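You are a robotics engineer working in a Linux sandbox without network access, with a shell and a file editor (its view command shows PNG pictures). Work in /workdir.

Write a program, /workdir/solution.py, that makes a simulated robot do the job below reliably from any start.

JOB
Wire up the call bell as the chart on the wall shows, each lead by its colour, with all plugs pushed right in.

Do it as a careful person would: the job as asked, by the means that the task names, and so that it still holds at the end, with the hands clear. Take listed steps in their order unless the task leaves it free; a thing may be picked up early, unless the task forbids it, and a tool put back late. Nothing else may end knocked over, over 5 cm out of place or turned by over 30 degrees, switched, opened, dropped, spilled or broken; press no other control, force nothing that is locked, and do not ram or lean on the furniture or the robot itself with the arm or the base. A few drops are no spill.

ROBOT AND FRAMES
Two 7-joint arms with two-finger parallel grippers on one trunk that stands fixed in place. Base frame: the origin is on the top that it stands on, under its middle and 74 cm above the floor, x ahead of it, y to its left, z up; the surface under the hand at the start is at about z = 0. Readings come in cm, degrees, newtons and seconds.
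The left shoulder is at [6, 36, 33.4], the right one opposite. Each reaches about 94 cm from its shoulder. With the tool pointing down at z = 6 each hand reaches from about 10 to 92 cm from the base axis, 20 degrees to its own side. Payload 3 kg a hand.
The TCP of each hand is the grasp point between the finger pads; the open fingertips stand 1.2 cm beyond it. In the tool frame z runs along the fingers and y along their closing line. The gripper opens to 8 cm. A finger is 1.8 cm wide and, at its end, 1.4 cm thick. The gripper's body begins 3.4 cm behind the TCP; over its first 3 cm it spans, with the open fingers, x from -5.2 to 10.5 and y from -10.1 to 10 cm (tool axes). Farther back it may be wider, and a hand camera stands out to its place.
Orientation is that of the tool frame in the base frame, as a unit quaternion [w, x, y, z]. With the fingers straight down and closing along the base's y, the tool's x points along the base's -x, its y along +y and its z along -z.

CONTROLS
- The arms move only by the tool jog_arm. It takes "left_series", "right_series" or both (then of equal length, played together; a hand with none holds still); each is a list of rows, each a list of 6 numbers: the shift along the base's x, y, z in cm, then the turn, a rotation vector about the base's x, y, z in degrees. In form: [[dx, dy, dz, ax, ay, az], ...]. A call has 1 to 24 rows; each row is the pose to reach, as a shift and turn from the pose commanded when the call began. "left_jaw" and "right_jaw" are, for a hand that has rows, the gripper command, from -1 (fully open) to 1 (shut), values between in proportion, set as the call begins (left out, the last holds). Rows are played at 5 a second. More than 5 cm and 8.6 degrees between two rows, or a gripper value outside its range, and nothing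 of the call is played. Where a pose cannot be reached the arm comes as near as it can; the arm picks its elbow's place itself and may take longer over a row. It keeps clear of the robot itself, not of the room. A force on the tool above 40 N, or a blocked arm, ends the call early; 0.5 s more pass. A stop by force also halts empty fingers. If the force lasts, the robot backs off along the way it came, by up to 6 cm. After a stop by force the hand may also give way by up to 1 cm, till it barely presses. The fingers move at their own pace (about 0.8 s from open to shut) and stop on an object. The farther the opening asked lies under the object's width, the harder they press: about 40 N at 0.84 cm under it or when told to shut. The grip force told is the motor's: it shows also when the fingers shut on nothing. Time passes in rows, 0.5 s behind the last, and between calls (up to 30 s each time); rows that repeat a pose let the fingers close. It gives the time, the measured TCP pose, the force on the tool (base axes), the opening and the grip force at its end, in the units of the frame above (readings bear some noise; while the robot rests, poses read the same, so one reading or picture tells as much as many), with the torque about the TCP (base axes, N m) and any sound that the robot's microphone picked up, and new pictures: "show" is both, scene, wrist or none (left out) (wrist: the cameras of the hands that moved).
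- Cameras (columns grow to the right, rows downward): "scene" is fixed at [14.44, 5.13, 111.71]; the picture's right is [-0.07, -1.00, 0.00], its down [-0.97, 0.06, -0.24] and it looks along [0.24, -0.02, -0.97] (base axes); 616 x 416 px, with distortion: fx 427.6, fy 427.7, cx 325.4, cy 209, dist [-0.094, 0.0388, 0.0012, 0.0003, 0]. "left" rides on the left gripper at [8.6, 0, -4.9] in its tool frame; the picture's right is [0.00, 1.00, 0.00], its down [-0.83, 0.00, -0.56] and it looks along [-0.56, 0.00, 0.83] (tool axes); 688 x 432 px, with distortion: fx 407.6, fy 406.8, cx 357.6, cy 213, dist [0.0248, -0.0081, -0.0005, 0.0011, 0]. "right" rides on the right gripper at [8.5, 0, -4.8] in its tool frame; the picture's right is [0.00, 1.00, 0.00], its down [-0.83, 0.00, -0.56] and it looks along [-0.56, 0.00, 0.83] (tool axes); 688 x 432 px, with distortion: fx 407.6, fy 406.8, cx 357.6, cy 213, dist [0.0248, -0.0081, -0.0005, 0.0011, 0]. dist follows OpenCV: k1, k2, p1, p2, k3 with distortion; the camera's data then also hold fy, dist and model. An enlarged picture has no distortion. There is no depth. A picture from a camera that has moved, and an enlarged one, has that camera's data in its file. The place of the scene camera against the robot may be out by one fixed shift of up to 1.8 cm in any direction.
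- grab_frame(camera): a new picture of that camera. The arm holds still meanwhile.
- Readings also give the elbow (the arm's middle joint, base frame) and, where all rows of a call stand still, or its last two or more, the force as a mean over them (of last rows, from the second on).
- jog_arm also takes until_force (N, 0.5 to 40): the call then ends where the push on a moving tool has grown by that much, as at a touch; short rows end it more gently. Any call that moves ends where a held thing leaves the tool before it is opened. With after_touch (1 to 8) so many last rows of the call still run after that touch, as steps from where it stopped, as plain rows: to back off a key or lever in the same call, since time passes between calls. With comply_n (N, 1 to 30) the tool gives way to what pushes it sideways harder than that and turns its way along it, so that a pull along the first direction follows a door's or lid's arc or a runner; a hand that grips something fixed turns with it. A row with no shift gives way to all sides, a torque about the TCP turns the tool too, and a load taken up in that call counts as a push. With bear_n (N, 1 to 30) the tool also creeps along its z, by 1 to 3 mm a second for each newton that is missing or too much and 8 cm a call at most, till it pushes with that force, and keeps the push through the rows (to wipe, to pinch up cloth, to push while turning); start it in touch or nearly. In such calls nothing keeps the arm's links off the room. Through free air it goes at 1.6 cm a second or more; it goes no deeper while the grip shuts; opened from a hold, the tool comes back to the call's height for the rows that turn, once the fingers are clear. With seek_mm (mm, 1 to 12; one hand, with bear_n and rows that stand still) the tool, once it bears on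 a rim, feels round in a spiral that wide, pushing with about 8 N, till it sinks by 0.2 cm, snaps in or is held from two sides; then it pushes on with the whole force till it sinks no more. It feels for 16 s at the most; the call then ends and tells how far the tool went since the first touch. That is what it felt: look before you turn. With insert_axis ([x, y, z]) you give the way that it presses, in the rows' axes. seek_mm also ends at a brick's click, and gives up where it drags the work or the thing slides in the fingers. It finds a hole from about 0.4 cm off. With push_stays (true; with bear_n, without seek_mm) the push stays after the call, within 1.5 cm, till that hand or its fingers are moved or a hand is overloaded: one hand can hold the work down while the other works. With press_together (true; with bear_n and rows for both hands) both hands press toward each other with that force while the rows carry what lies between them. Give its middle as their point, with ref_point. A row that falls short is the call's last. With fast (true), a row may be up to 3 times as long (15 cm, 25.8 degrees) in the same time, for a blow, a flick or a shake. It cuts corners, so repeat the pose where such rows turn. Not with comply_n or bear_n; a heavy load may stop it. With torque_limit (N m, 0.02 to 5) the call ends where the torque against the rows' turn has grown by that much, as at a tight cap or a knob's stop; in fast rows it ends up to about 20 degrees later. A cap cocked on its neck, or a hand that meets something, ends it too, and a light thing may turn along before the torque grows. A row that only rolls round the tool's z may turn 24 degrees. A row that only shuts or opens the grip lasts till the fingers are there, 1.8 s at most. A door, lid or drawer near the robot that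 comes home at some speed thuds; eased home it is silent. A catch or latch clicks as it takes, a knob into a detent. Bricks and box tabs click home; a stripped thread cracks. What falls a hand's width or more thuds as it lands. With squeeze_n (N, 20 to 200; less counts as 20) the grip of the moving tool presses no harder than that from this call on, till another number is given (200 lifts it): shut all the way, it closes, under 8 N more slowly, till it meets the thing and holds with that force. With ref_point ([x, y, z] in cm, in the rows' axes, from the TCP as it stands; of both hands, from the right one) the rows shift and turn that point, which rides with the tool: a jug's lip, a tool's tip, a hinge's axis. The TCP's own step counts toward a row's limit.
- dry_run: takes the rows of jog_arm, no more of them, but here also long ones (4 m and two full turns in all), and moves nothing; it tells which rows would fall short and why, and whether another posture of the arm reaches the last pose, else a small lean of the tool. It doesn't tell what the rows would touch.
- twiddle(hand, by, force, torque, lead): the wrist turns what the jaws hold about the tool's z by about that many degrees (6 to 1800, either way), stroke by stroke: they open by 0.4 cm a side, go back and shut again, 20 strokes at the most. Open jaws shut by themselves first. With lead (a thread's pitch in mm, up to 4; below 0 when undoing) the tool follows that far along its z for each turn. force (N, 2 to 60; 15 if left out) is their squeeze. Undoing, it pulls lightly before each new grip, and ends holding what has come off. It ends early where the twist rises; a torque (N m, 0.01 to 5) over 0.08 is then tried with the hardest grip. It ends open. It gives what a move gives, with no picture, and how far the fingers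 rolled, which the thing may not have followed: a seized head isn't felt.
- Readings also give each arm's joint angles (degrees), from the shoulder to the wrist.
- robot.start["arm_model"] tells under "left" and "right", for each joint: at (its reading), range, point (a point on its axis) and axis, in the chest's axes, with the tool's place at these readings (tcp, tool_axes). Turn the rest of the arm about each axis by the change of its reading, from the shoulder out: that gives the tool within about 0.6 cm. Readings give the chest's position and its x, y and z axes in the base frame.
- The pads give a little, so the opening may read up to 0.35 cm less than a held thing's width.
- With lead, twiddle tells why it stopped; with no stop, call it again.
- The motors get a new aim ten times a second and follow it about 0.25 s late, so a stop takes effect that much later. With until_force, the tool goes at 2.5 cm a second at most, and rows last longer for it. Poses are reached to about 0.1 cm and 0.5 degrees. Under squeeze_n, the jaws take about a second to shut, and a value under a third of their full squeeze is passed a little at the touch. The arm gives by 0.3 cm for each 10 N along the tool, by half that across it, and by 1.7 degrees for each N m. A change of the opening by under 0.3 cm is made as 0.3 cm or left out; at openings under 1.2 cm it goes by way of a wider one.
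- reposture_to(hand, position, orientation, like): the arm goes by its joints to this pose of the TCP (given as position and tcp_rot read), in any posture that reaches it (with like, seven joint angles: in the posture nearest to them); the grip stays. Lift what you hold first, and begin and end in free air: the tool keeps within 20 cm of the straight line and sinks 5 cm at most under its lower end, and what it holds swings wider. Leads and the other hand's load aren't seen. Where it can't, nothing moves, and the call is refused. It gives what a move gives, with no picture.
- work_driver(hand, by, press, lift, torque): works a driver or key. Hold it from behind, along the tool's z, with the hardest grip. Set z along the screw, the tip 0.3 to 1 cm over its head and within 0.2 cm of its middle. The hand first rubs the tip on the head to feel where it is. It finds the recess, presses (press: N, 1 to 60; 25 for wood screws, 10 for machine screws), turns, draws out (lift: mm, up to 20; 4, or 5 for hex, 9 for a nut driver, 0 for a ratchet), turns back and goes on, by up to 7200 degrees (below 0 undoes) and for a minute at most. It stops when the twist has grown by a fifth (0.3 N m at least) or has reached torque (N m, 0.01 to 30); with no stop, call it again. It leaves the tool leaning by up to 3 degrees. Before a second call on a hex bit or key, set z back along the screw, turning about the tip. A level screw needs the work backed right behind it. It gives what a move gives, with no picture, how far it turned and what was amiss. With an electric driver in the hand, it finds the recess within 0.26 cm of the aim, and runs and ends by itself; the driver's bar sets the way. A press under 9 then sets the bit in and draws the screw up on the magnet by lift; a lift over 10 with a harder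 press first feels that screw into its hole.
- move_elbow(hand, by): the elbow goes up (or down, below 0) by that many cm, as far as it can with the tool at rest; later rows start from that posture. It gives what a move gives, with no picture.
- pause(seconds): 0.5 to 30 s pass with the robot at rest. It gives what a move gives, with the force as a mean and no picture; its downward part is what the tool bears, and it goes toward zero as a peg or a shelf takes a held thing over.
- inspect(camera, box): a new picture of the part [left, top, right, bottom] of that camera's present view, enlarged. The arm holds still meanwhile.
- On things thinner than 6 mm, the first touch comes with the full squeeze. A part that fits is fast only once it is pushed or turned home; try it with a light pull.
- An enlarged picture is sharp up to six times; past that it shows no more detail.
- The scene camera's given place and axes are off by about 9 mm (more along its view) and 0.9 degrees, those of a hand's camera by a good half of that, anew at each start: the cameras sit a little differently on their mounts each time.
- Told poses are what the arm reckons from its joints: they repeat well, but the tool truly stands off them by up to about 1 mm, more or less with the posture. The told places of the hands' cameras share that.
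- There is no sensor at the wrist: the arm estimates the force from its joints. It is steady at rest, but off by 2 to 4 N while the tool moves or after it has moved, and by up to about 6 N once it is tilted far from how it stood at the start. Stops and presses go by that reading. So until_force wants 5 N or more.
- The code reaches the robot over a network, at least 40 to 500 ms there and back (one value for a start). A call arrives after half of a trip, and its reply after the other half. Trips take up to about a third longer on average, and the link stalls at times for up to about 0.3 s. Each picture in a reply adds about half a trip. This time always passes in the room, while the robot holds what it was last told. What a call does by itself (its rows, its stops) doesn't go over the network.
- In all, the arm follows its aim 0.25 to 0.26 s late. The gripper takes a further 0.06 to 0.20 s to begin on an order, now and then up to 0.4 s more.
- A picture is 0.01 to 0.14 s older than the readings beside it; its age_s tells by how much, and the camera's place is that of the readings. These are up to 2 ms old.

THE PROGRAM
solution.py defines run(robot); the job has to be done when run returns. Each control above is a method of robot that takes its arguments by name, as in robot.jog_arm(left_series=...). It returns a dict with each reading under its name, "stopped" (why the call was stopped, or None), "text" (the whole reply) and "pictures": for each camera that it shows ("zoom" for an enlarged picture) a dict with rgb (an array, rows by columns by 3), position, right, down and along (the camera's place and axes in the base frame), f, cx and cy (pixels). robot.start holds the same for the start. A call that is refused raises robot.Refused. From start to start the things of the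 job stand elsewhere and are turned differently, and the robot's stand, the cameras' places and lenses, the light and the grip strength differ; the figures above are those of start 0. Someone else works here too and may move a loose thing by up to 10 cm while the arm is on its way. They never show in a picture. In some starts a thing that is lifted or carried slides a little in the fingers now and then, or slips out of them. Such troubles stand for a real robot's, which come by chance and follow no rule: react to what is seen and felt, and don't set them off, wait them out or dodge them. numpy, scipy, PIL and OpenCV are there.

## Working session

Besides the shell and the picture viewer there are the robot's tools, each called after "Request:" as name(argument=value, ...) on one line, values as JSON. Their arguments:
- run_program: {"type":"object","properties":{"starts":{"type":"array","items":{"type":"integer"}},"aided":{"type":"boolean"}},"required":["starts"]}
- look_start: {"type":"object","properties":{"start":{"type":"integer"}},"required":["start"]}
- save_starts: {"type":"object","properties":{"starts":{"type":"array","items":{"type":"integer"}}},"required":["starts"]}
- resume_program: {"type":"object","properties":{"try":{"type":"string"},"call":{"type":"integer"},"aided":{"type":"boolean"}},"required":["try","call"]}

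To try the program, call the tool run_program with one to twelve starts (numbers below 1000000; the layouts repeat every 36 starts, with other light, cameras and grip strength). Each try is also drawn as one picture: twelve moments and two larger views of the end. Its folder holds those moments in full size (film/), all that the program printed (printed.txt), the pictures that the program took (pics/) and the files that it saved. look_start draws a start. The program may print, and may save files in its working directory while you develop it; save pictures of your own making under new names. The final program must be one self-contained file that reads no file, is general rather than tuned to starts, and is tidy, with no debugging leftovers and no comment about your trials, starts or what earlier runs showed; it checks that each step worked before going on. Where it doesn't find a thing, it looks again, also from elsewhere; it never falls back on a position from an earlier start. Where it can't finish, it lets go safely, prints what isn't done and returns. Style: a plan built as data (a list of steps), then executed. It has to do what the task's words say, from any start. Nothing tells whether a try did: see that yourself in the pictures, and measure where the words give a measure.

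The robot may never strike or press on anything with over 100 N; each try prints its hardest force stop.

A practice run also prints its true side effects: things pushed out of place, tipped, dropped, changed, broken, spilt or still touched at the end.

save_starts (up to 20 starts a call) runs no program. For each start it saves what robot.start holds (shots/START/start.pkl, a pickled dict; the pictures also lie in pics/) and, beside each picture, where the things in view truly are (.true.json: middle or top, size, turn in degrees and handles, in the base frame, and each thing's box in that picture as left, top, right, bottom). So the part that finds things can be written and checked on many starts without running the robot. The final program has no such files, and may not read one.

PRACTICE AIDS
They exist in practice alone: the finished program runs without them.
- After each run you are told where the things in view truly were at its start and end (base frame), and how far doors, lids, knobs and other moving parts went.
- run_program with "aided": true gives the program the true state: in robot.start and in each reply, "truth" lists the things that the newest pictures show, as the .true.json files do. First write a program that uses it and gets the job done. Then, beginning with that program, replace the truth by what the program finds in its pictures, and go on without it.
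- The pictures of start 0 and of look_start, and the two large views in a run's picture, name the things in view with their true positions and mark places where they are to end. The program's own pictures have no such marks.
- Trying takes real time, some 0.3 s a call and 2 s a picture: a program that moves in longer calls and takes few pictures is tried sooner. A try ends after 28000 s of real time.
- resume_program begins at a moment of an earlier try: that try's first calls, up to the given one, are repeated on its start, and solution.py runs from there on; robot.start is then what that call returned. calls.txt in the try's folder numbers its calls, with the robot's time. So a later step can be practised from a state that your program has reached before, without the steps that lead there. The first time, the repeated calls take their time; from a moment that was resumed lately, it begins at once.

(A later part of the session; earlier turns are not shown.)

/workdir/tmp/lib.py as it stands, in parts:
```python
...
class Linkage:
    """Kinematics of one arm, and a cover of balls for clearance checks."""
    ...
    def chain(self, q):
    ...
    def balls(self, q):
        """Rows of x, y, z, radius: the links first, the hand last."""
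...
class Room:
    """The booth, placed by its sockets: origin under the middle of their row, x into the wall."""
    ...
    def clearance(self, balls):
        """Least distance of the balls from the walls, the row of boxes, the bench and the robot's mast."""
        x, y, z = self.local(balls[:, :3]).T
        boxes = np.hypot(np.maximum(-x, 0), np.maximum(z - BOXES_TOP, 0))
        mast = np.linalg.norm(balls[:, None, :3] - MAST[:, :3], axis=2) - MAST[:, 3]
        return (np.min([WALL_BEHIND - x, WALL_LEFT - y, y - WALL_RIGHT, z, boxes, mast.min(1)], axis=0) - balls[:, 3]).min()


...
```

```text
#38 picture right survey
#39 t=57.5 reposture_to right 0 {} -> p=[41.84, 4.48, 14.93] F=[0.3, -0.5, 0.6] o=8.0 g=0.1 q=[88, 16, -39, 138, -35, 17, 84] DEV 1 
#40 t=58.9 jog_arm right 3 {} -> p=[41.86, 4.5, 14.95] F=[0.3, -0.5, 0.6] o=8.0 g=0.0 q=[88, 16, -39, 138, -35, 17, 84]  
#41 picture right survey
#42 t=61.1 reposture_to right 0 {} -> p=[41.8, 22.53, 14.99] F=[-0.5, -0.1, 1.0] o=8.0 g=0.3 q=[90, 37, -31, 105, -9, 32, 73] DEV 1 
#43 t=62.4 jog_arm right 3 {} -> p=[41.83, 22.51, 14.9] F=[-0.2, 0.0, 1.0] o=8.0 g=0.0 q=[90, 37, -31, 105, -9, 32, 73]  
#44 picture right survey
#45 t=64.5 reposture_to right 0 {} -> p=[26.01, 16.51, 23.95] F=[-0.4, -0.2, 0.5] o=8.0 g=0.1 q=[89, 9, -20, 122, 4, 49, 67] DEV 4 
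#46 t=65.9 jog_arm right 3 {} -> p=[26.0, 16.52, 24.0] F=[-0.4, -0.4, 0.7] o=8.0 g=0.0 q=[89, 9, -20, 122, 5, 50, 66]  
#47 picture right over
#48 t=69.7 reposture_to right 0 {} -> p=[27.98, -37.05, 60.04] F=[0.1, -0.2, 0.5] o=8.0 g=0.0 q=[-2, -52, 0, 121, 0, 111, -3] DEV 0 
#49 t=71.0 jog_arm right 3 {} -> p=[28.04, -36.97, 60.0] F=[0.3, -0.4, 0.0] o=8.0 g=0.1 q=[-2, -52, 0, 121, 0, 111, -2]

start 29: the program ran to its end; ended at 85 s after 49 calls; force stops 0; side effects: none; picture: runs/007_start29/film.png
truly, at the start (base frame, cm): black lead middle [24.3, 29.3, 1.0]; black plug middle [36.4, 28.5, 1.3], turned -110.0 degrees; black plug middle [34.1, 22.2, 1.3], turned -111.0 degrees; green lead middle [31.3, 24.3, 0.9]; green plug middle [44.3, 23.6, 1.3], turned -108.0 degrees; green plug middle [42.2, 17.1, 1.3], turned -108.0 degrees; red lead middle [19.7, 9.7, 0.7]; red plug middle [31.8, 14.4, 1.3], turned -84.0 degrees; red plug middle [32.5, 7.7, 1.3], turned -84.0 degrees; yellow lead middle [18.3, -11.1, 0.6]; yellow plug middle [30.4, -3.4, 1.3], turned -62.0 degrees; yellow plug middle [29.9, -11.2, 1.3], turned -70.0 degrees; blue lead middle [28.7, -18.8, 0.9]; blue plug middle [42.4, -17.3, 1.3], turned -93.0 degrees; blue plug middle [40.1, -22.8, 1.3], turned -94.0 degrees
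truly, at the end (base frame, cm): black lead middle [24.3, 29.3, 1.0]; black plug middle [36.4, 28.5, 1.3], turned -110.0 degrees; black plug middle [34.1, 22.2, 1.3], turned -111.0 degrees; green lead middle [31.3, 24.3, 0.9]; green plug middle [44.3, 23.6, 1.3], turned -108.0 degrees; green plug middle [42.2, 17.1, 1.3], turned -108.0 degrees; red lead middle [19.7, 9.7, 0.7]; red plug middle [31.8, 14.4, 1.3], turned -84.0 degrees; red plug middle [32.5, 7.7, 1.3], turned -84.0 degrees; yellow lead middle [18.3, -11.1, 0.6]; yellow plug middle [30.4, -3.4, 1.3], turned -62.0 degrees; yellow plug middle [29.9, -11.2, 1.3], turned -70.0 degrees; blue lead middle [28.7, -18.8, 0.9]; blue plug middle [42.4, -17.3, 1.3], turned -93.0 degrees; blue plug middle [40.1, -22.8, 1.3], turned -94.0 degrees
picture left over
#25 t=43.6 reposture_to left 0 {} -> p=[35.04, -1.99, 46.0] F=[-3.8, -0.6, 0.2] o=7.99 g=0.1 q=[31, -29, 26, 134, -22, 53, 67] DEV 1 
#26 t=45.2 jog_arm left 3 {} -> p=[35.03, -2.01, 45.99] F=[-2.2, -0.6, 0.5] o=7.99 g=0.0 q=[31, -29, 26, 134, -21, 53, 66]  
#27 picture left chart
#28 t=48.8 reposture_to left 0 {} -> p=[27.99, 37.01, 60.07] F=[-0.4, -0.2, 0.3] o=7.99 g=0.2 q=[-2, -52, 0, 121, 0, 111, -2] DEV 0 
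#29 t=50.4 jog_arm left 3 {} -> p=[28.02, 36.99, 59.94] F=[-0.5, -1.3, -0.3] o=7.99 g=0.0 q=[-2, -52, 0, 121, 0, 111, -2]  
#30 t=54.2 reposture_to right 0 {} -> p=[39.52, 16.45, 28.21] F=[1.7, -1.0, 1.2] o=7.99 g=0.0 q=[88, 18, -33, 106, 11, 60, 50] DEV 1 
#31 t=55.7 jog_arm right 3 {} -> p=[39.53, 16.54, 28.21] F=[1.0, -1.0, 0.4] o=7.99 g=0.1 q=[88, 18, -33, 106, 12, 59, 50]  
#32 picture right survey
#33 t=58.5 reposture_to right 0 {} -> p=[41.58, 12.66, 21.78] F=[1.0, -1.0, 0.7] o=7.99 g=0.1 q=[83, 15, -29, 122, 7, 35, 15] DEV 3 
#34 t=60.1 jog_arm right 3 {} -> p=[41.76, 12.64, 21.74] F=[1.2, -1.4, 1.0] o=7.99 g=0.1 q=[82, 15, -29, 122, 7, 35, 15]  
#35 picture right survey
#36 t=63.7 reposture_to right 0 {} -> p=[41.19, 15.59, 21.69] F=[0.4, -0.6, 1.1] o=7.99 g=0.1 q=[87, 23, -32, 109, 3, 50, 86] DEV 0 
#37 t=65.3 jog_arm right 3 {} -> p=[41.2, 15.59, 21.81] F=[1.1, -0.8, 0.2] o=7.99 g=0.0 q=[87, 23, -32, 110, 3, 50, 86]  
#38 picture right survey
#39 t=68.1 reposture_to right 0 {} -> p=[41.79, 4.5, 15.0] F=[2.4, -0.6, -0.2] o=7.99 g=0.1 q=[89, 16, -40, 138, -34, 17, 84] DEV 1 
#40 t=69.7 jog_arm right 3 {} -> p=[41.83, 4.51, 14.97] F=[1.8, -0.7, -0.4] o=7.99 g=0.1 q=[89, 16, -40, 138, -34, 17, 84]  
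#41 picture right survey
#42 t=72.6 reposture_to right 0 {} -> p=[41.79, 22.57, 15.0] F=[0.8, -0.7, -0.1] o=7.99 g=0.1 q=[90, 37, -31, 105, -9, 32, 73] DEV 1 
#43 t=74.2 jog_arm right 3 {} -> p=[41.83, 22.42, 14.91] F=[2.1, -0.1, 0.6] o=7.99 g=0.1 q=[90, 37, -31, 106, -9, 31, 73]  
#44 picture right survey
#45 t=76.8 reposture_to right 0 {} -> p=[25.98, 16.53, 23.96] F=[1.0, -0.6, 1.2] o=7.99 g=0.0 q=[89, 9, -21, 122, 4, 49, 67] DEV 4 
#46 t=78.3 jog_arm right 3 {} -> p=[26.0, 16.46, 24.08] F=[1.3, -0.4, 1.8] o=7.99 g=0.0 q=[89, 9, -20, 122, 4, 50, 66]  
#47 picture right over
#48 t=82.8 reposture_to right 0 {} -> p=[27.96, -37.03, 60.01] F=[1.1, -0.9, -0.4] o=7.99 g=0.1 q=[-2, -52, 0, 121, 0, 111, -2] DEV 0 
#49 t=84.5 jog_arm right 3 {} -> p=[28.0, -37.0, 60.0] F=[1.7, -0.6, -0.1] o=7.99 g=0.1 q=[-2, -52, 0, 121, 0, 111, -3]

start 30: the program ran to its end; ended at 85 s after 50 calls; force stops 0; side effects: none; picture: runs/007_start30/film.png
truly, at the start (base frame, cm): black lead middle [22.8, 15.8, 0.8]; black plug middle [34.6, 18.7, 1.3], turned -93.0 degrees; black plug middle [34.3, 11.9, 1.3], turned -93.0 degrees; green lead middle [18.9, 4.2, 0.8]; green plug middle [32.1, 4.8, 1.3], turned -95.0 degrees; green plug middle [30.5, -0.9, 1.3], turned -102.0 degrees; red lead middle [31.2, 7.1, 0.9]; red plug middle [44.3, 7.7, 1.3], turned -103.0 degrees; red plug middle [42.7, 1.2, 1.3], turned -103.0 degrees; yellow lead middle [32.5, -9.2, 0.9]; yellow plug middle [44.6, -4.5, 1.3], turned -86.0 degrees; yellow plug middle [45.1, -11.3, 1.3], turned -86.0 degrees; blue lead middle [24.5, -19.1, 0.8]; blue plug middle [35.3, -11.8, 1.3], turned -71.0 degrees; blue plug middle [37.5, -18.2, 1.3], turned -71.0 degrees
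truly, at the end (base frame, cm): black lead middle [22.8, 15.8, 0.8]; black plug middle [34.6, 18.7, 1.3], turned -93.0 degrees; black plug middle [34.3, 11.9, 1.3], turned -93.0 degrees; green lead middle [18.9, 4.2, 0.8]; green plug middle [32.1, 4.8, 1.3], turned -95.0 degrees; green plug middle [30.5, -0.9, 1.3], turned -102.0 degrees; red lead middle [31.2, 7.1, 0.9]; red plug middle [44.3, 7.7, 1.3], turned -103.0 degrees; red plug middle [42.7, 1.2, 1.3], turned -103.0 degrees; yellow lead middle [32.5, -9.2, 0.9]; yellow plug middle [44.6, -4.5, 1.3], turned -86.0 degrees; yellow plug middle [45.1, -11.3, 1.3], turned -86.0 degrees; blue lead middle [24.5, -19.1, 0.8]; blue plug middle [35.3, -11.8, 1.3], turned -71.0 degrees; blue plug middle [37.5, -18.2, 1.3], turned -71.0 degrees
, 132, 1, 47, 66]  
#25 picture left over
#26 t=44.4 reposture_to left 0 {} -> p=[35.01, -1.99, 46.02] F=[-0.6, 0.2, -1.2] o=8.0 g=0.0 q=[31, -29, 26, 134, -22, 53, 67] DEV 0 
#27 t=45.9 jog_arm left 3 {} -> p=[35.01, -2.0, 46.01] F=[-0.6, 0.3, -1.1] o=8.0 g=0.1 q=[31, -29, 26, 134, -22, 53, 67]  
#28 picture left chart
#29 t=49.5 reposture_to left 0 {} -> p=[27.94, 37.04, 60.04] F=[0.9, -0.6, -1.4] o=8.0 g=0.1 q=[-2, -52, 0, 121, 0, 111, -3] DEV 0 
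#30 t=51.1 jog_arm left 3 {} -> p=[28.08, 37.02, 59.93] F=[0.3, -0.1, -0.8] o=8.0 g=0.0 q=[-2, -52, 0, 121, 0, 111, -2]  
#31 t=54.9 reposture_to right 0 {} -> p=[39.5, 16.53, 28.19] F=[0.0, 0.4, 1.0] o=8.0 g=0.1 q=[88, 18, -33, 105, 11, 60, 50] DEV 1 
#32 t=56.4 jog_arm right 3 {} -> p=[39.51, 16.51, 28.22] F=[-0.1, 0.3, 1.2] o=8.0 g=0.0 q=[87, 18, -33, 105, 11, 60, 50]  
#33 picture right survey
#34 t=59.1 reposture_to right 0 {} -> p=[41.7, 12.64, 21.78] F=[-0.2, 0.9, 1.7] o=8.0 g=0.0 q=[82, 15, -28, 122, 7, 36, 15] DEV 3 
#35 t=60.7 jog_arm right 3 {} -> p=[41.57, 12.65, 21.75] F=[0.1, -0.2, 2.0] o=8.0 g=0.0 q=[82, 15, -28, 122, 6, 36, 15]  
#36 picture right survey
#37 t=64.2 reposture_to right 0 {} -> p=[41.22, 15.6, 21.72] F=[-0.2, 0.5, -0.4] o=8.0 g=0.1 q=[88, 24, -33, 109, 4, 50, 85] DEV 1 
#38 t=65.7 jog_arm right 3 {} -> p=[41.22, 15.61, 21.73] F=[-0.2, 0.5, -0.3] o=8.0 g=0.0 q=[88, 24, -33, 109, 4, 50, 85]  
#39 picture right survey
#40 t=68.6 reposture_to right 0 {} -> p=[41.84, 4.48, 14.93] F=[1.0, -0.3, 0.5] o=8.0 g=0.1 q=[89, 16, -40, 138, -34, 17, 83] DEV 0 
#41 t=70.1 jog_arm right 3 {} -> p=[41.85, 4.49, 14.93] F=[0.9, -0.3, 0.6] o=8.0 g=0.1 q=[89, 16, -40, 138, -34, 17, 83]  
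#42 picture right survey
#43 t=73.0 reposture_to right 0 {} -> p=[41.82, 22.5, 14.96] F=[1.7, -0.2, 1.3] o=8.0 g=0.1 q=[90, 37, -31, 105, -9, 32, 73] DEV 1 
#44 t=74.7 jog_arm right 3 {} -> p=[41.83, 22.5, 14.96] F=[1.6, 0.3, 1.6] o=8.0 g=0.1 q=[90, 37, -31, 105, -9, 32, 73]  
#45 picture right survey
#46 t=77.3 reposture_to right 0 {} -> p=[26.01, 16.47, 24.0] F=[2.2, 1.0, -0.7] o=8.0 g=0.0 q=[90, 9, -21, 122, 4, 49, 66] DEV 4 
#47 t=78.9 jog_arm right 3 {} -> p=[25.97, 16.51, 24.0] F=[2.3, 0.5, -0.1] o=8.0 g=0.1 q=[89, 9, -21, 122, 5, 50, 66]  
#48 picture right over
#49 t=83.2 reposture_to right 0 {} -> p=[27.97, -36.98, 60.0] F=[0.7, 0.2, -1.1] o=8.0 g=0.1 q=[-2, -52, 0, 121, 0, 110, -2] DEV 0 
#50 t=84.8 jog_arm right 3 {} -> p=[27.96, -37.0, 59.99] F=[-0.2, 0.0, -0.6] o=8.0 g=0.1 q=[-2, -52, 0, 121, 0, 111, -2]
```

```bash
cd /workdir; cat src/*.py > tmp/lib.py; cat > tmp/t9.py <<'E'
import sys,pickle,time; sys.path.insert(0,'tmp')
from lib import *
room=Room((50.45,2.5,0))
for s,q in ((1,[58, -31, -29, 143, -16, 65, 39]),(2,[62, -33, -28, 144, -17, 67, 44]),(12,[59, -33, -24, 144, -14, 67, 44]),(13,[45, -34, -20, 147, -13, 66, 33])):
    st=pickle.load(open(f'shots/{s}/start.pkl','rb')); A=Linkage(st,'right')
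    for qq in (A.at,np.array(q,float)):
        b=A.balls(qq); i=(b[:,1]-b[:,3]).argmin(); print(s,np.round(room.clearance(b),1),i,np.round(b[i],1),np.round(A.chain(qq)[1][3],1))
for s in range(36):
    st=pickle.load(open(f'shots/{s}/start.pkl','rb')); print(s,[round(room.clearance(Linkage(st,h).balls(np.array(st[h+'_joint angles']))),1) for h in('left','right')],end=' ')
E
python3 tmp/t9.py | sed 's/np.float64//g'
cat > tmp/vm.py <<'E'
import cv2,pickle,numpy as np,sys
def load(f):
    d=pickle.load(open(f,'rb')); return cv2.imdecode(d['png'],1)[::-1,::-1,::-1].copy()
out=sys.argv[1]; cols=int(sys.argv[2]); sc=float(sys.argv[3]); ims=[]
for f in sys.argv[4:]:
    im=cv2.resize(load(f),(int(688*sc),int(432*sc)),interpolation=cv2.INTER_AREA)
    cv2.putText(im,f.split('/')[-2].split('_')[-1][5:]+' '+f.split('/')[-1][:-4],(5,int(432*sc)-6),0,0.45,(255,0,255),1)
    ims.append(im)
while len(ims)%cols: ims.append(np.zeros_like(ims[0]))
cv2.imwrite(out,np.vstack([np.hstack(ims[i:i+cols]) for i in range(0,len(ims),cols)]))
E
python3 tmp/vm.py tmp/m.png 3 0.75 runs/007_start{4,6,9}/*chart.pkl runs/007_start{19,25,29}/*l_over.pkl runs/007_start{19,25,29}/*r_over.pkl
```

```text
1 -0.6 4 [  9.4 -50.6  63.    7. ] [  6.5 -45.6  64.6]
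1 -1.6 4 [  7.2 -51.6  62.7   7. ] [  4.  -46.7  64.2]
2 1.0 4 [ 10.5 -49.   63.6   7. ] [  7.5 -44.   65. ]
2 -2.2 4 [  7.8 -52.2  62.3   7. ] [  4.2 -47.6  63.9]
12 2.8 4 [ 11.6 -47.2  64.2   7. ] [  8.6 -42.2  65.4]
12 -1.6 4 [  6.9 -51.6  62.7   7. ] [  3.2 -47.1  64. ]
13 -0.8 4 [  5.5 -50.8  63.1   7. ] [  2.9 -45.5  64.5]
13 -1.2 4 [  2.8 -51.2  62.8   7. ] [  0.  -46.   63.9]
0 [(1.5), (1.5)] 1 [(-0.9), (-0.6)] 2 [(-1.3), (1.0)] 3 [(2.6), (-1.2)] 4 [(5.6), (4.5)] 5 [(4.9), (1.2)] 6 [(0.6), (7.0)] 7 [(2.4), (2.9)] 8 [(1.9), (6.1)] 9 [(-0.5), (-1.4)] 10 [(0.5), (-1.4)] 11 [(1.5), (3.1)] 12 [(-1.0), (2.8)] 13 [(5.8), (-0.8)] 14 [(-0.5), (5.8)] 15 [(2.7), (-1.2)] 16 [(6.0), (0.9)] 17 [(1.8), (0.4)] 18 [(0.2), (2.9)] 19 [(5.6), (4.6)] 20 [(-0.6), (-0.8)] 21 [(1.8), (5.8)] 22 [(-0.4), (-1.3)] 23 [(-0.8), (-1.3)] 24 [(-1.5), (-1.5)] 25 [(1.9), (5.3)] 26 [(2.4), (2.0)] 27 [(-0.1), (5.2)] 28 [(1.2), (8.9)] 29 [(3.0), (4.8)] 30 [(-1.1), (3.0)] 31 [(7.3), (2.3)] 32 [(-1.5), (2.5)] 33 [(0.1), (-1.3)] 34 [(2.4), (0.5)] 35 [(0.7), (0.2)] 
```

View /workdir/tmp/m.png

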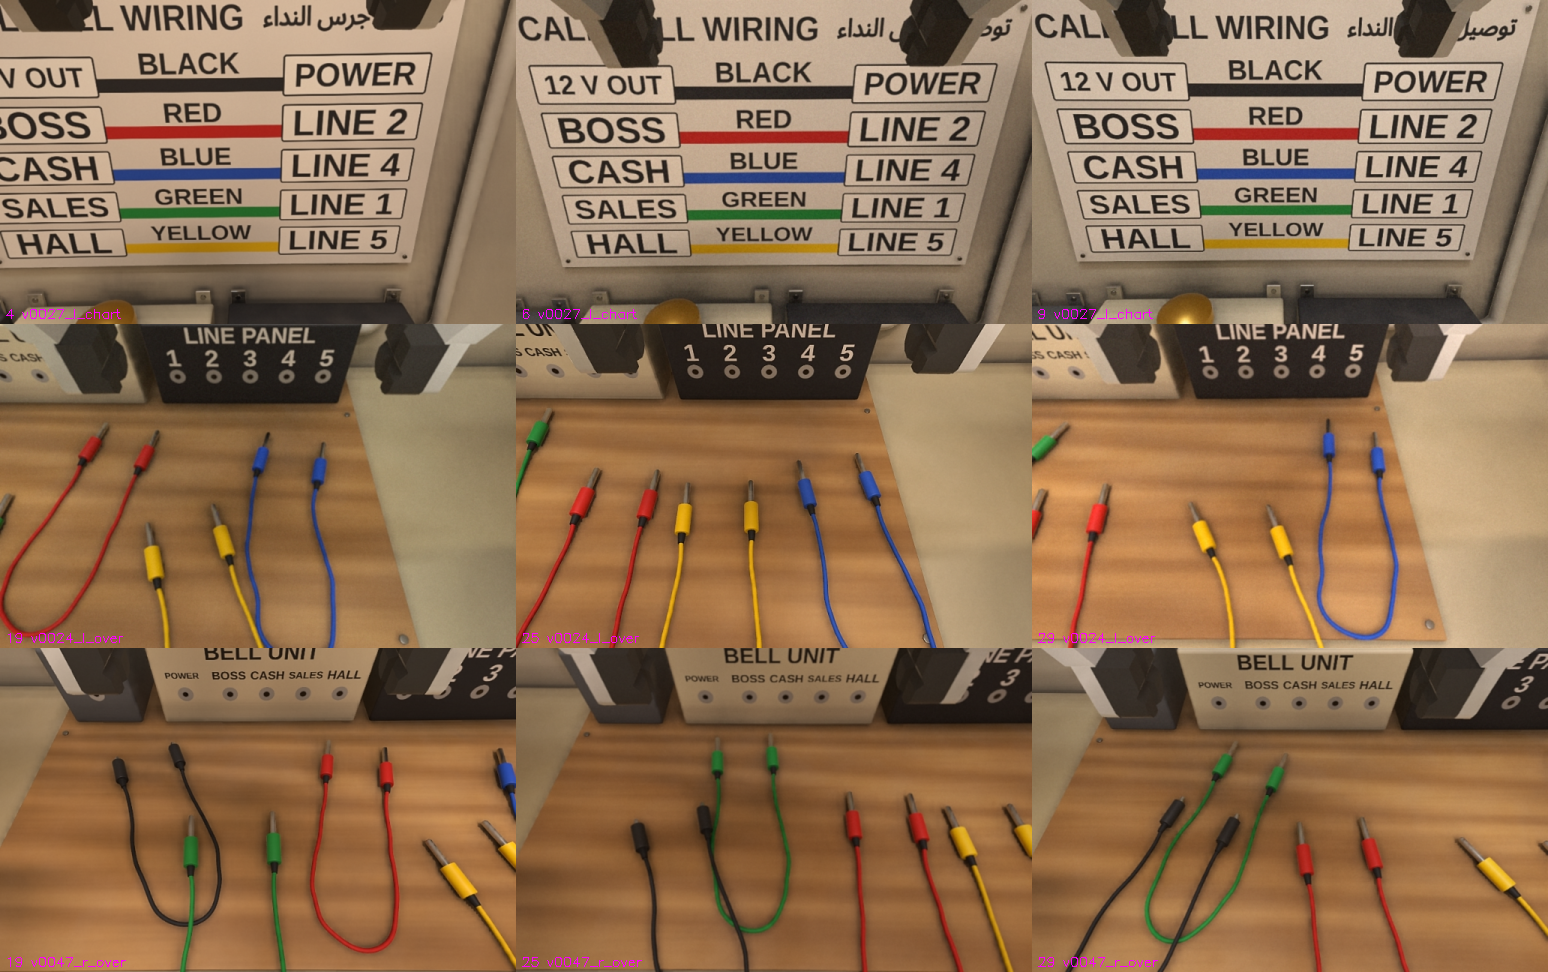

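```bash
cd /workdir; ls; ls src dev tmp runs; wc -l src/*.py; cat src/00_head.py src/10_geom.py src/20_arm.py
```

```text
dev
pics
runs
shots
solution.py
src
start0
tmp
dev:
base.py
cam.py
e1.py
e2.py
e3.py
e4.py
kin.py
rec.py

runs:
002_start1
004_start0
005_start0
006_start0
007_start0
007_start1
007_start12
007_start13
007_start19
007_start2
007_start25
007_start29
007_start30
007_start4
007_start6
007_start9

src:
00_head.py
10_geom.py
20_arm.py
30_view.py
40_hand.py

tmp:
f
fake.py
he0.npy
lib.py
m.png
mont.py
sheet.py
sheet0.png
sheet1.png
sheet2.png
sheet3.png
t1.py
t2.py
t3.py
t4.py
t5.py
t6.py
t7.py
t8.py
t9.py
tr.py
vm.py
   16 src/00_head.py
   48 src/10_geom.py
  116 src/20_arm.py
   51 src/30_view.py
  156 src/40_hand.py
  387 total
import cv2
import numpy as np
from scipy.ndimage import map_coordinates
from scipy.optimize import least_squares
from scipy.spatial.transform import Rotation

UP = np.array([0.0, 0.0, 1.0])
CAMERA_PLACE = np.array([8.6, 0.0, -4.9])
CAMERA_AXIS = np.array([-0.5616, 0.0, 0.8274])
ELBOW_UP = np.array([0.0, -10.0, 0.0, 140.0, 0.0, 50.0, 0.0])
HAND_BALLS = np.array([[0, y, -6.8, 3.4] for y in (-7.5, -2.5, 2.5, 7.5)]
                      + [[9.2, 0, -6.0, 1.8], [-4.0, 0, -6.2, 2.5], [0, 4.5, -0.5, 1.7], [0, -4.5, -0.5, 1.7]])
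WALL_BEHIND, WALL_LEFT, WALL_RIGHT, BOXES_TOP = 8.5, 52.0, -59.5, 14.6
MAST = np.array([[1, 0, 6, 8], [-2, 0, 20, 5], [-5, 0, 32, 5], [-8, 0, 44, 5], [-11, 0, 56, 5], [-14, 0, 68, 6], [-15, 0, 85, 13]])
LINK_BALLS = 10
ELBOW_INWARD = 88.0


# ---------------------------------------------------------------- geometry

def turn(axis, degrees):
    return Rotation.from_euler(axis, degrees, degrees=True).as_matrix()


def unit(v):
    v = np.asarray(v, float)
    return v / np.linalg.norm(v, axis=-1, keepdims=True)


def rotvec(matrix):
    return Rotation.from_matrix(matrix).as_rotvec(degrees=True)


def rotmat(vector):
    return Rotation.from_rotvec(vector, degrees=True).as_matrix()


def heading(direction):
    return np.degrees(np.arctan2(direction[1], direction[0]))


def attitude(yaw=0.0, tilt=0.0):
    """Tool axes with the fingers down, leaning forward by tilt, then turned by yaw."""
    return turn("z", yaw) @ turn("y", -tilt) @ np.diag([-1.0, 1.0, -1.0])


class Pose:
    def __init__(self, p, R):
        self.p, self.R = np.array(p, float), np.array(R, float)

    def shifted(self, by):
        return Pose(self.p + by, self.R)

    def towards(self, other, share):
        return Pose(self.p + (other.p - self.p) * share, rotmat(rotvec(other.R @ self.R.T) * share) @ self.R)

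    def gap(self, other):
        return np.linalg.norm(other.p - self.p), np.linalg.norm(rotvec(other.R @ self.R.T))


def camera_pose(target, distance, yaw, tilt):
    """Tool pose that aims the hand's camera at target."""
    R = attitude(yaw, tilt)
    return Pose(np.asarray(target, float) - R @ (distance * CAMERA_AXIS + CAMERA_PLACE), R)


# ---------------------------------------------------------------- arm model

class Linkage:
    """Kinematics of one arm, and a cover of balls for clearance checks."""

    def __init__(self, start, side):
        model = start["arm_model"][side]
        chest, frame = np.array(start["chest position"]), np.array(start["chest axes"]).T
        self.at, self.range = np.array(model["at"], float), np.array(model["range"], float)
        self.points = np.array(model["point"]) @ frame.T + chest
        self.axes = unit(np.array(model["axis"]) @ frame.T)
        self.tcp = frame @ model["tcp"] + chest
        self.tool = Rotation.from_matrix(frame @ np.array(model["tool_axes"]).T).as_matrix()

    def chain(self, q):
        turns = rotmat(self.axes * (q - self.at)[:, None])
        R, t, points, axes = np.eye(3), np.zeros(3), np.zeros((7, 3)), np.zeros((7, 3))
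        for i in range(7):
            points[i], axes[i] = R @ self.points[i] + t, R @ self.axes[i]
            R = R @ turns[i]
            t = points[i] - R @ self.points[i]
        return Pose(R @ self.tcp + t, R @ self.tool), points, axes

    def jacobian(self, q):
        pose, points, axes = self.chain(q)
        return pose, np.vstack([np.cross(axes, pose.p - points).T / 100, axes.T])

    def converge(self, q, goal, rounds=3):
        """Least joint motion to a near pose, as the arm's own controller moves. None if it is out of reach."""
        for _ in range(rounds + 1):
            pose, J = self.jacobian(q)
            error = np.r_[(goal.p - pose.p) / 100, np.radians(rotvec(goal.R @ pose.R.T))]
            if np.abs(error).max() < 4e-4:
                return q
            step = np.degrees(J.T @ np.linalg.solve(J @ J.T + 1e-5 * np.eye(6), error))
            q = q + step * min(1.0, 20 / np.abs(step).max())
        return None

    def follow(self, q, poses):
        """Postures that jogging straight through poses passes. None if it leaves the reach."""
        track, here = [q], self.chain(q)[0]
        for goal in poses:
            shift, angle = here.gap(goal)
            count = int(max(shift / 2.5, angle / 6)) + 1
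            for i in range(1, count + 1):
                q = self.converge(q, here.towards(goal, i / count))
                if q is None:
                    return None
                track.append(q)
            here = goal
        return track

    def postures(self, goal):
        """Postures that reach goal, from a sweep of the elbow to either side."""
        q = ELBOW_UP.copy()
        side = np.sign(self.points[0, 1])
        q[0] = -side * heading(goal.p - self.points[0])
        here = self.chain(q)[0]
        q[6] += side * (heading(goal.R[:, 0]) - heading(here.R[:, 0]))
        q[6] = (q[6] - self.range[6].mean() + 180) % 360 + self.range[6].mean() - 180
        track = self.follow(q, [goal])
        if track is None:
            return []
        found = [track[-1]]
        for sign in (1, -1):
            q, way = track[-1], sign * np.array([1.0, 0, -1, 0, 0, 0, 0])
            for _ in range(22):
                null = np.linalg.svd(self.jacobian(q)[1])[2][-1]
                way = null * np.sign(null @ way)
                q = self.converge(q + 12 * way, goal)
                if q is None:
                    break
                found.append(q)
        return [q for q in found if self.slack(q) > 0]

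    def slack(self, q):
        return min((q - self.range[:, 0]).min(), (self.range[:, 1] - q).min())

    def balls(self, q):
        """Rows of x, y, z, radius: the links first, the hand last."""
        pose, points, axes = self.chain(q)
        shoulder, upper, elbow, wrist, flange = points[[1, 2, 3, 4, 6]]
        lower = wrist - axes[4] * ((wrist - elbow) @ axes[4])
        links = [(shoulder, 9), (0.5 * (shoulder + upper), 7.5), (upper, 7), (elbow + 6 * axes[3], 7),
                 (elbow - 6 * axes[3], 7), (lower, 7), (0.7 * lower + 0.3 * wrist, 7.5),
                 (0.35 * lower + 0.65 * wrist, 10), (wrist + 6 * axes[5], 7), (wrist - 6 * axes[5], 7),
                 (pose.p - 24 * pose.R[:, 2], 5.5), (pose.p - 15 * pose.R[:, 2], 7)]
        hand = np.c_[HAND_BALLS[:, :3] @ pose.R.T + pose.p, HAND_BALLS[:, 3]]
        return np.vstack([[np.r_[centre, radius] for centre, radius in links], hand])


class Room:
    """The booth, placed by its sockets: origin under the middle of their row, x into the wall."""

    def __init__(self, origin=(50.0, 2.5, 0.0), yaw=0.0):
        self.origin, self.yaw, self.R = np.array(origin, float), yaw, turn("z", yaw)
        self.inward, self.left = self.R[:, 0], self.R[:, 1]

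    def local(self, points):
        return (np.asarray(points, float) - self.origin) @ self.R

    def world(self, points):
        return np.asarray(points, float) @ self.R.T + self.origin

    def clearance(self, balls):
        """Least distance of the balls from the walls, the row of boxes, the bench and the robot's mast."""
        x, y, z = self.local(balls[:, :3]).T
        boxes = np.hypot(np.maximum(-x, 0), np.maximum(z - BOXES_TOP, 0))
        mast = np.linalg.norm(balls[:, None, :3] - MAST[:, :3], axis=2) - MAST[:, 3]
        return (np.min([WALL_BEHIND - x, WALL_LEFT - y, y - WALL_RIGHT, z, boxes, mast.min(1)], axis=0) - balls[:, 3]).min()


def separation(a, b):
    return (np.linalg.norm(a[:, None, :3] - b[None, :, :3], axis=2) - a[:, None, 3] - b[None, :, 3]).min()
```

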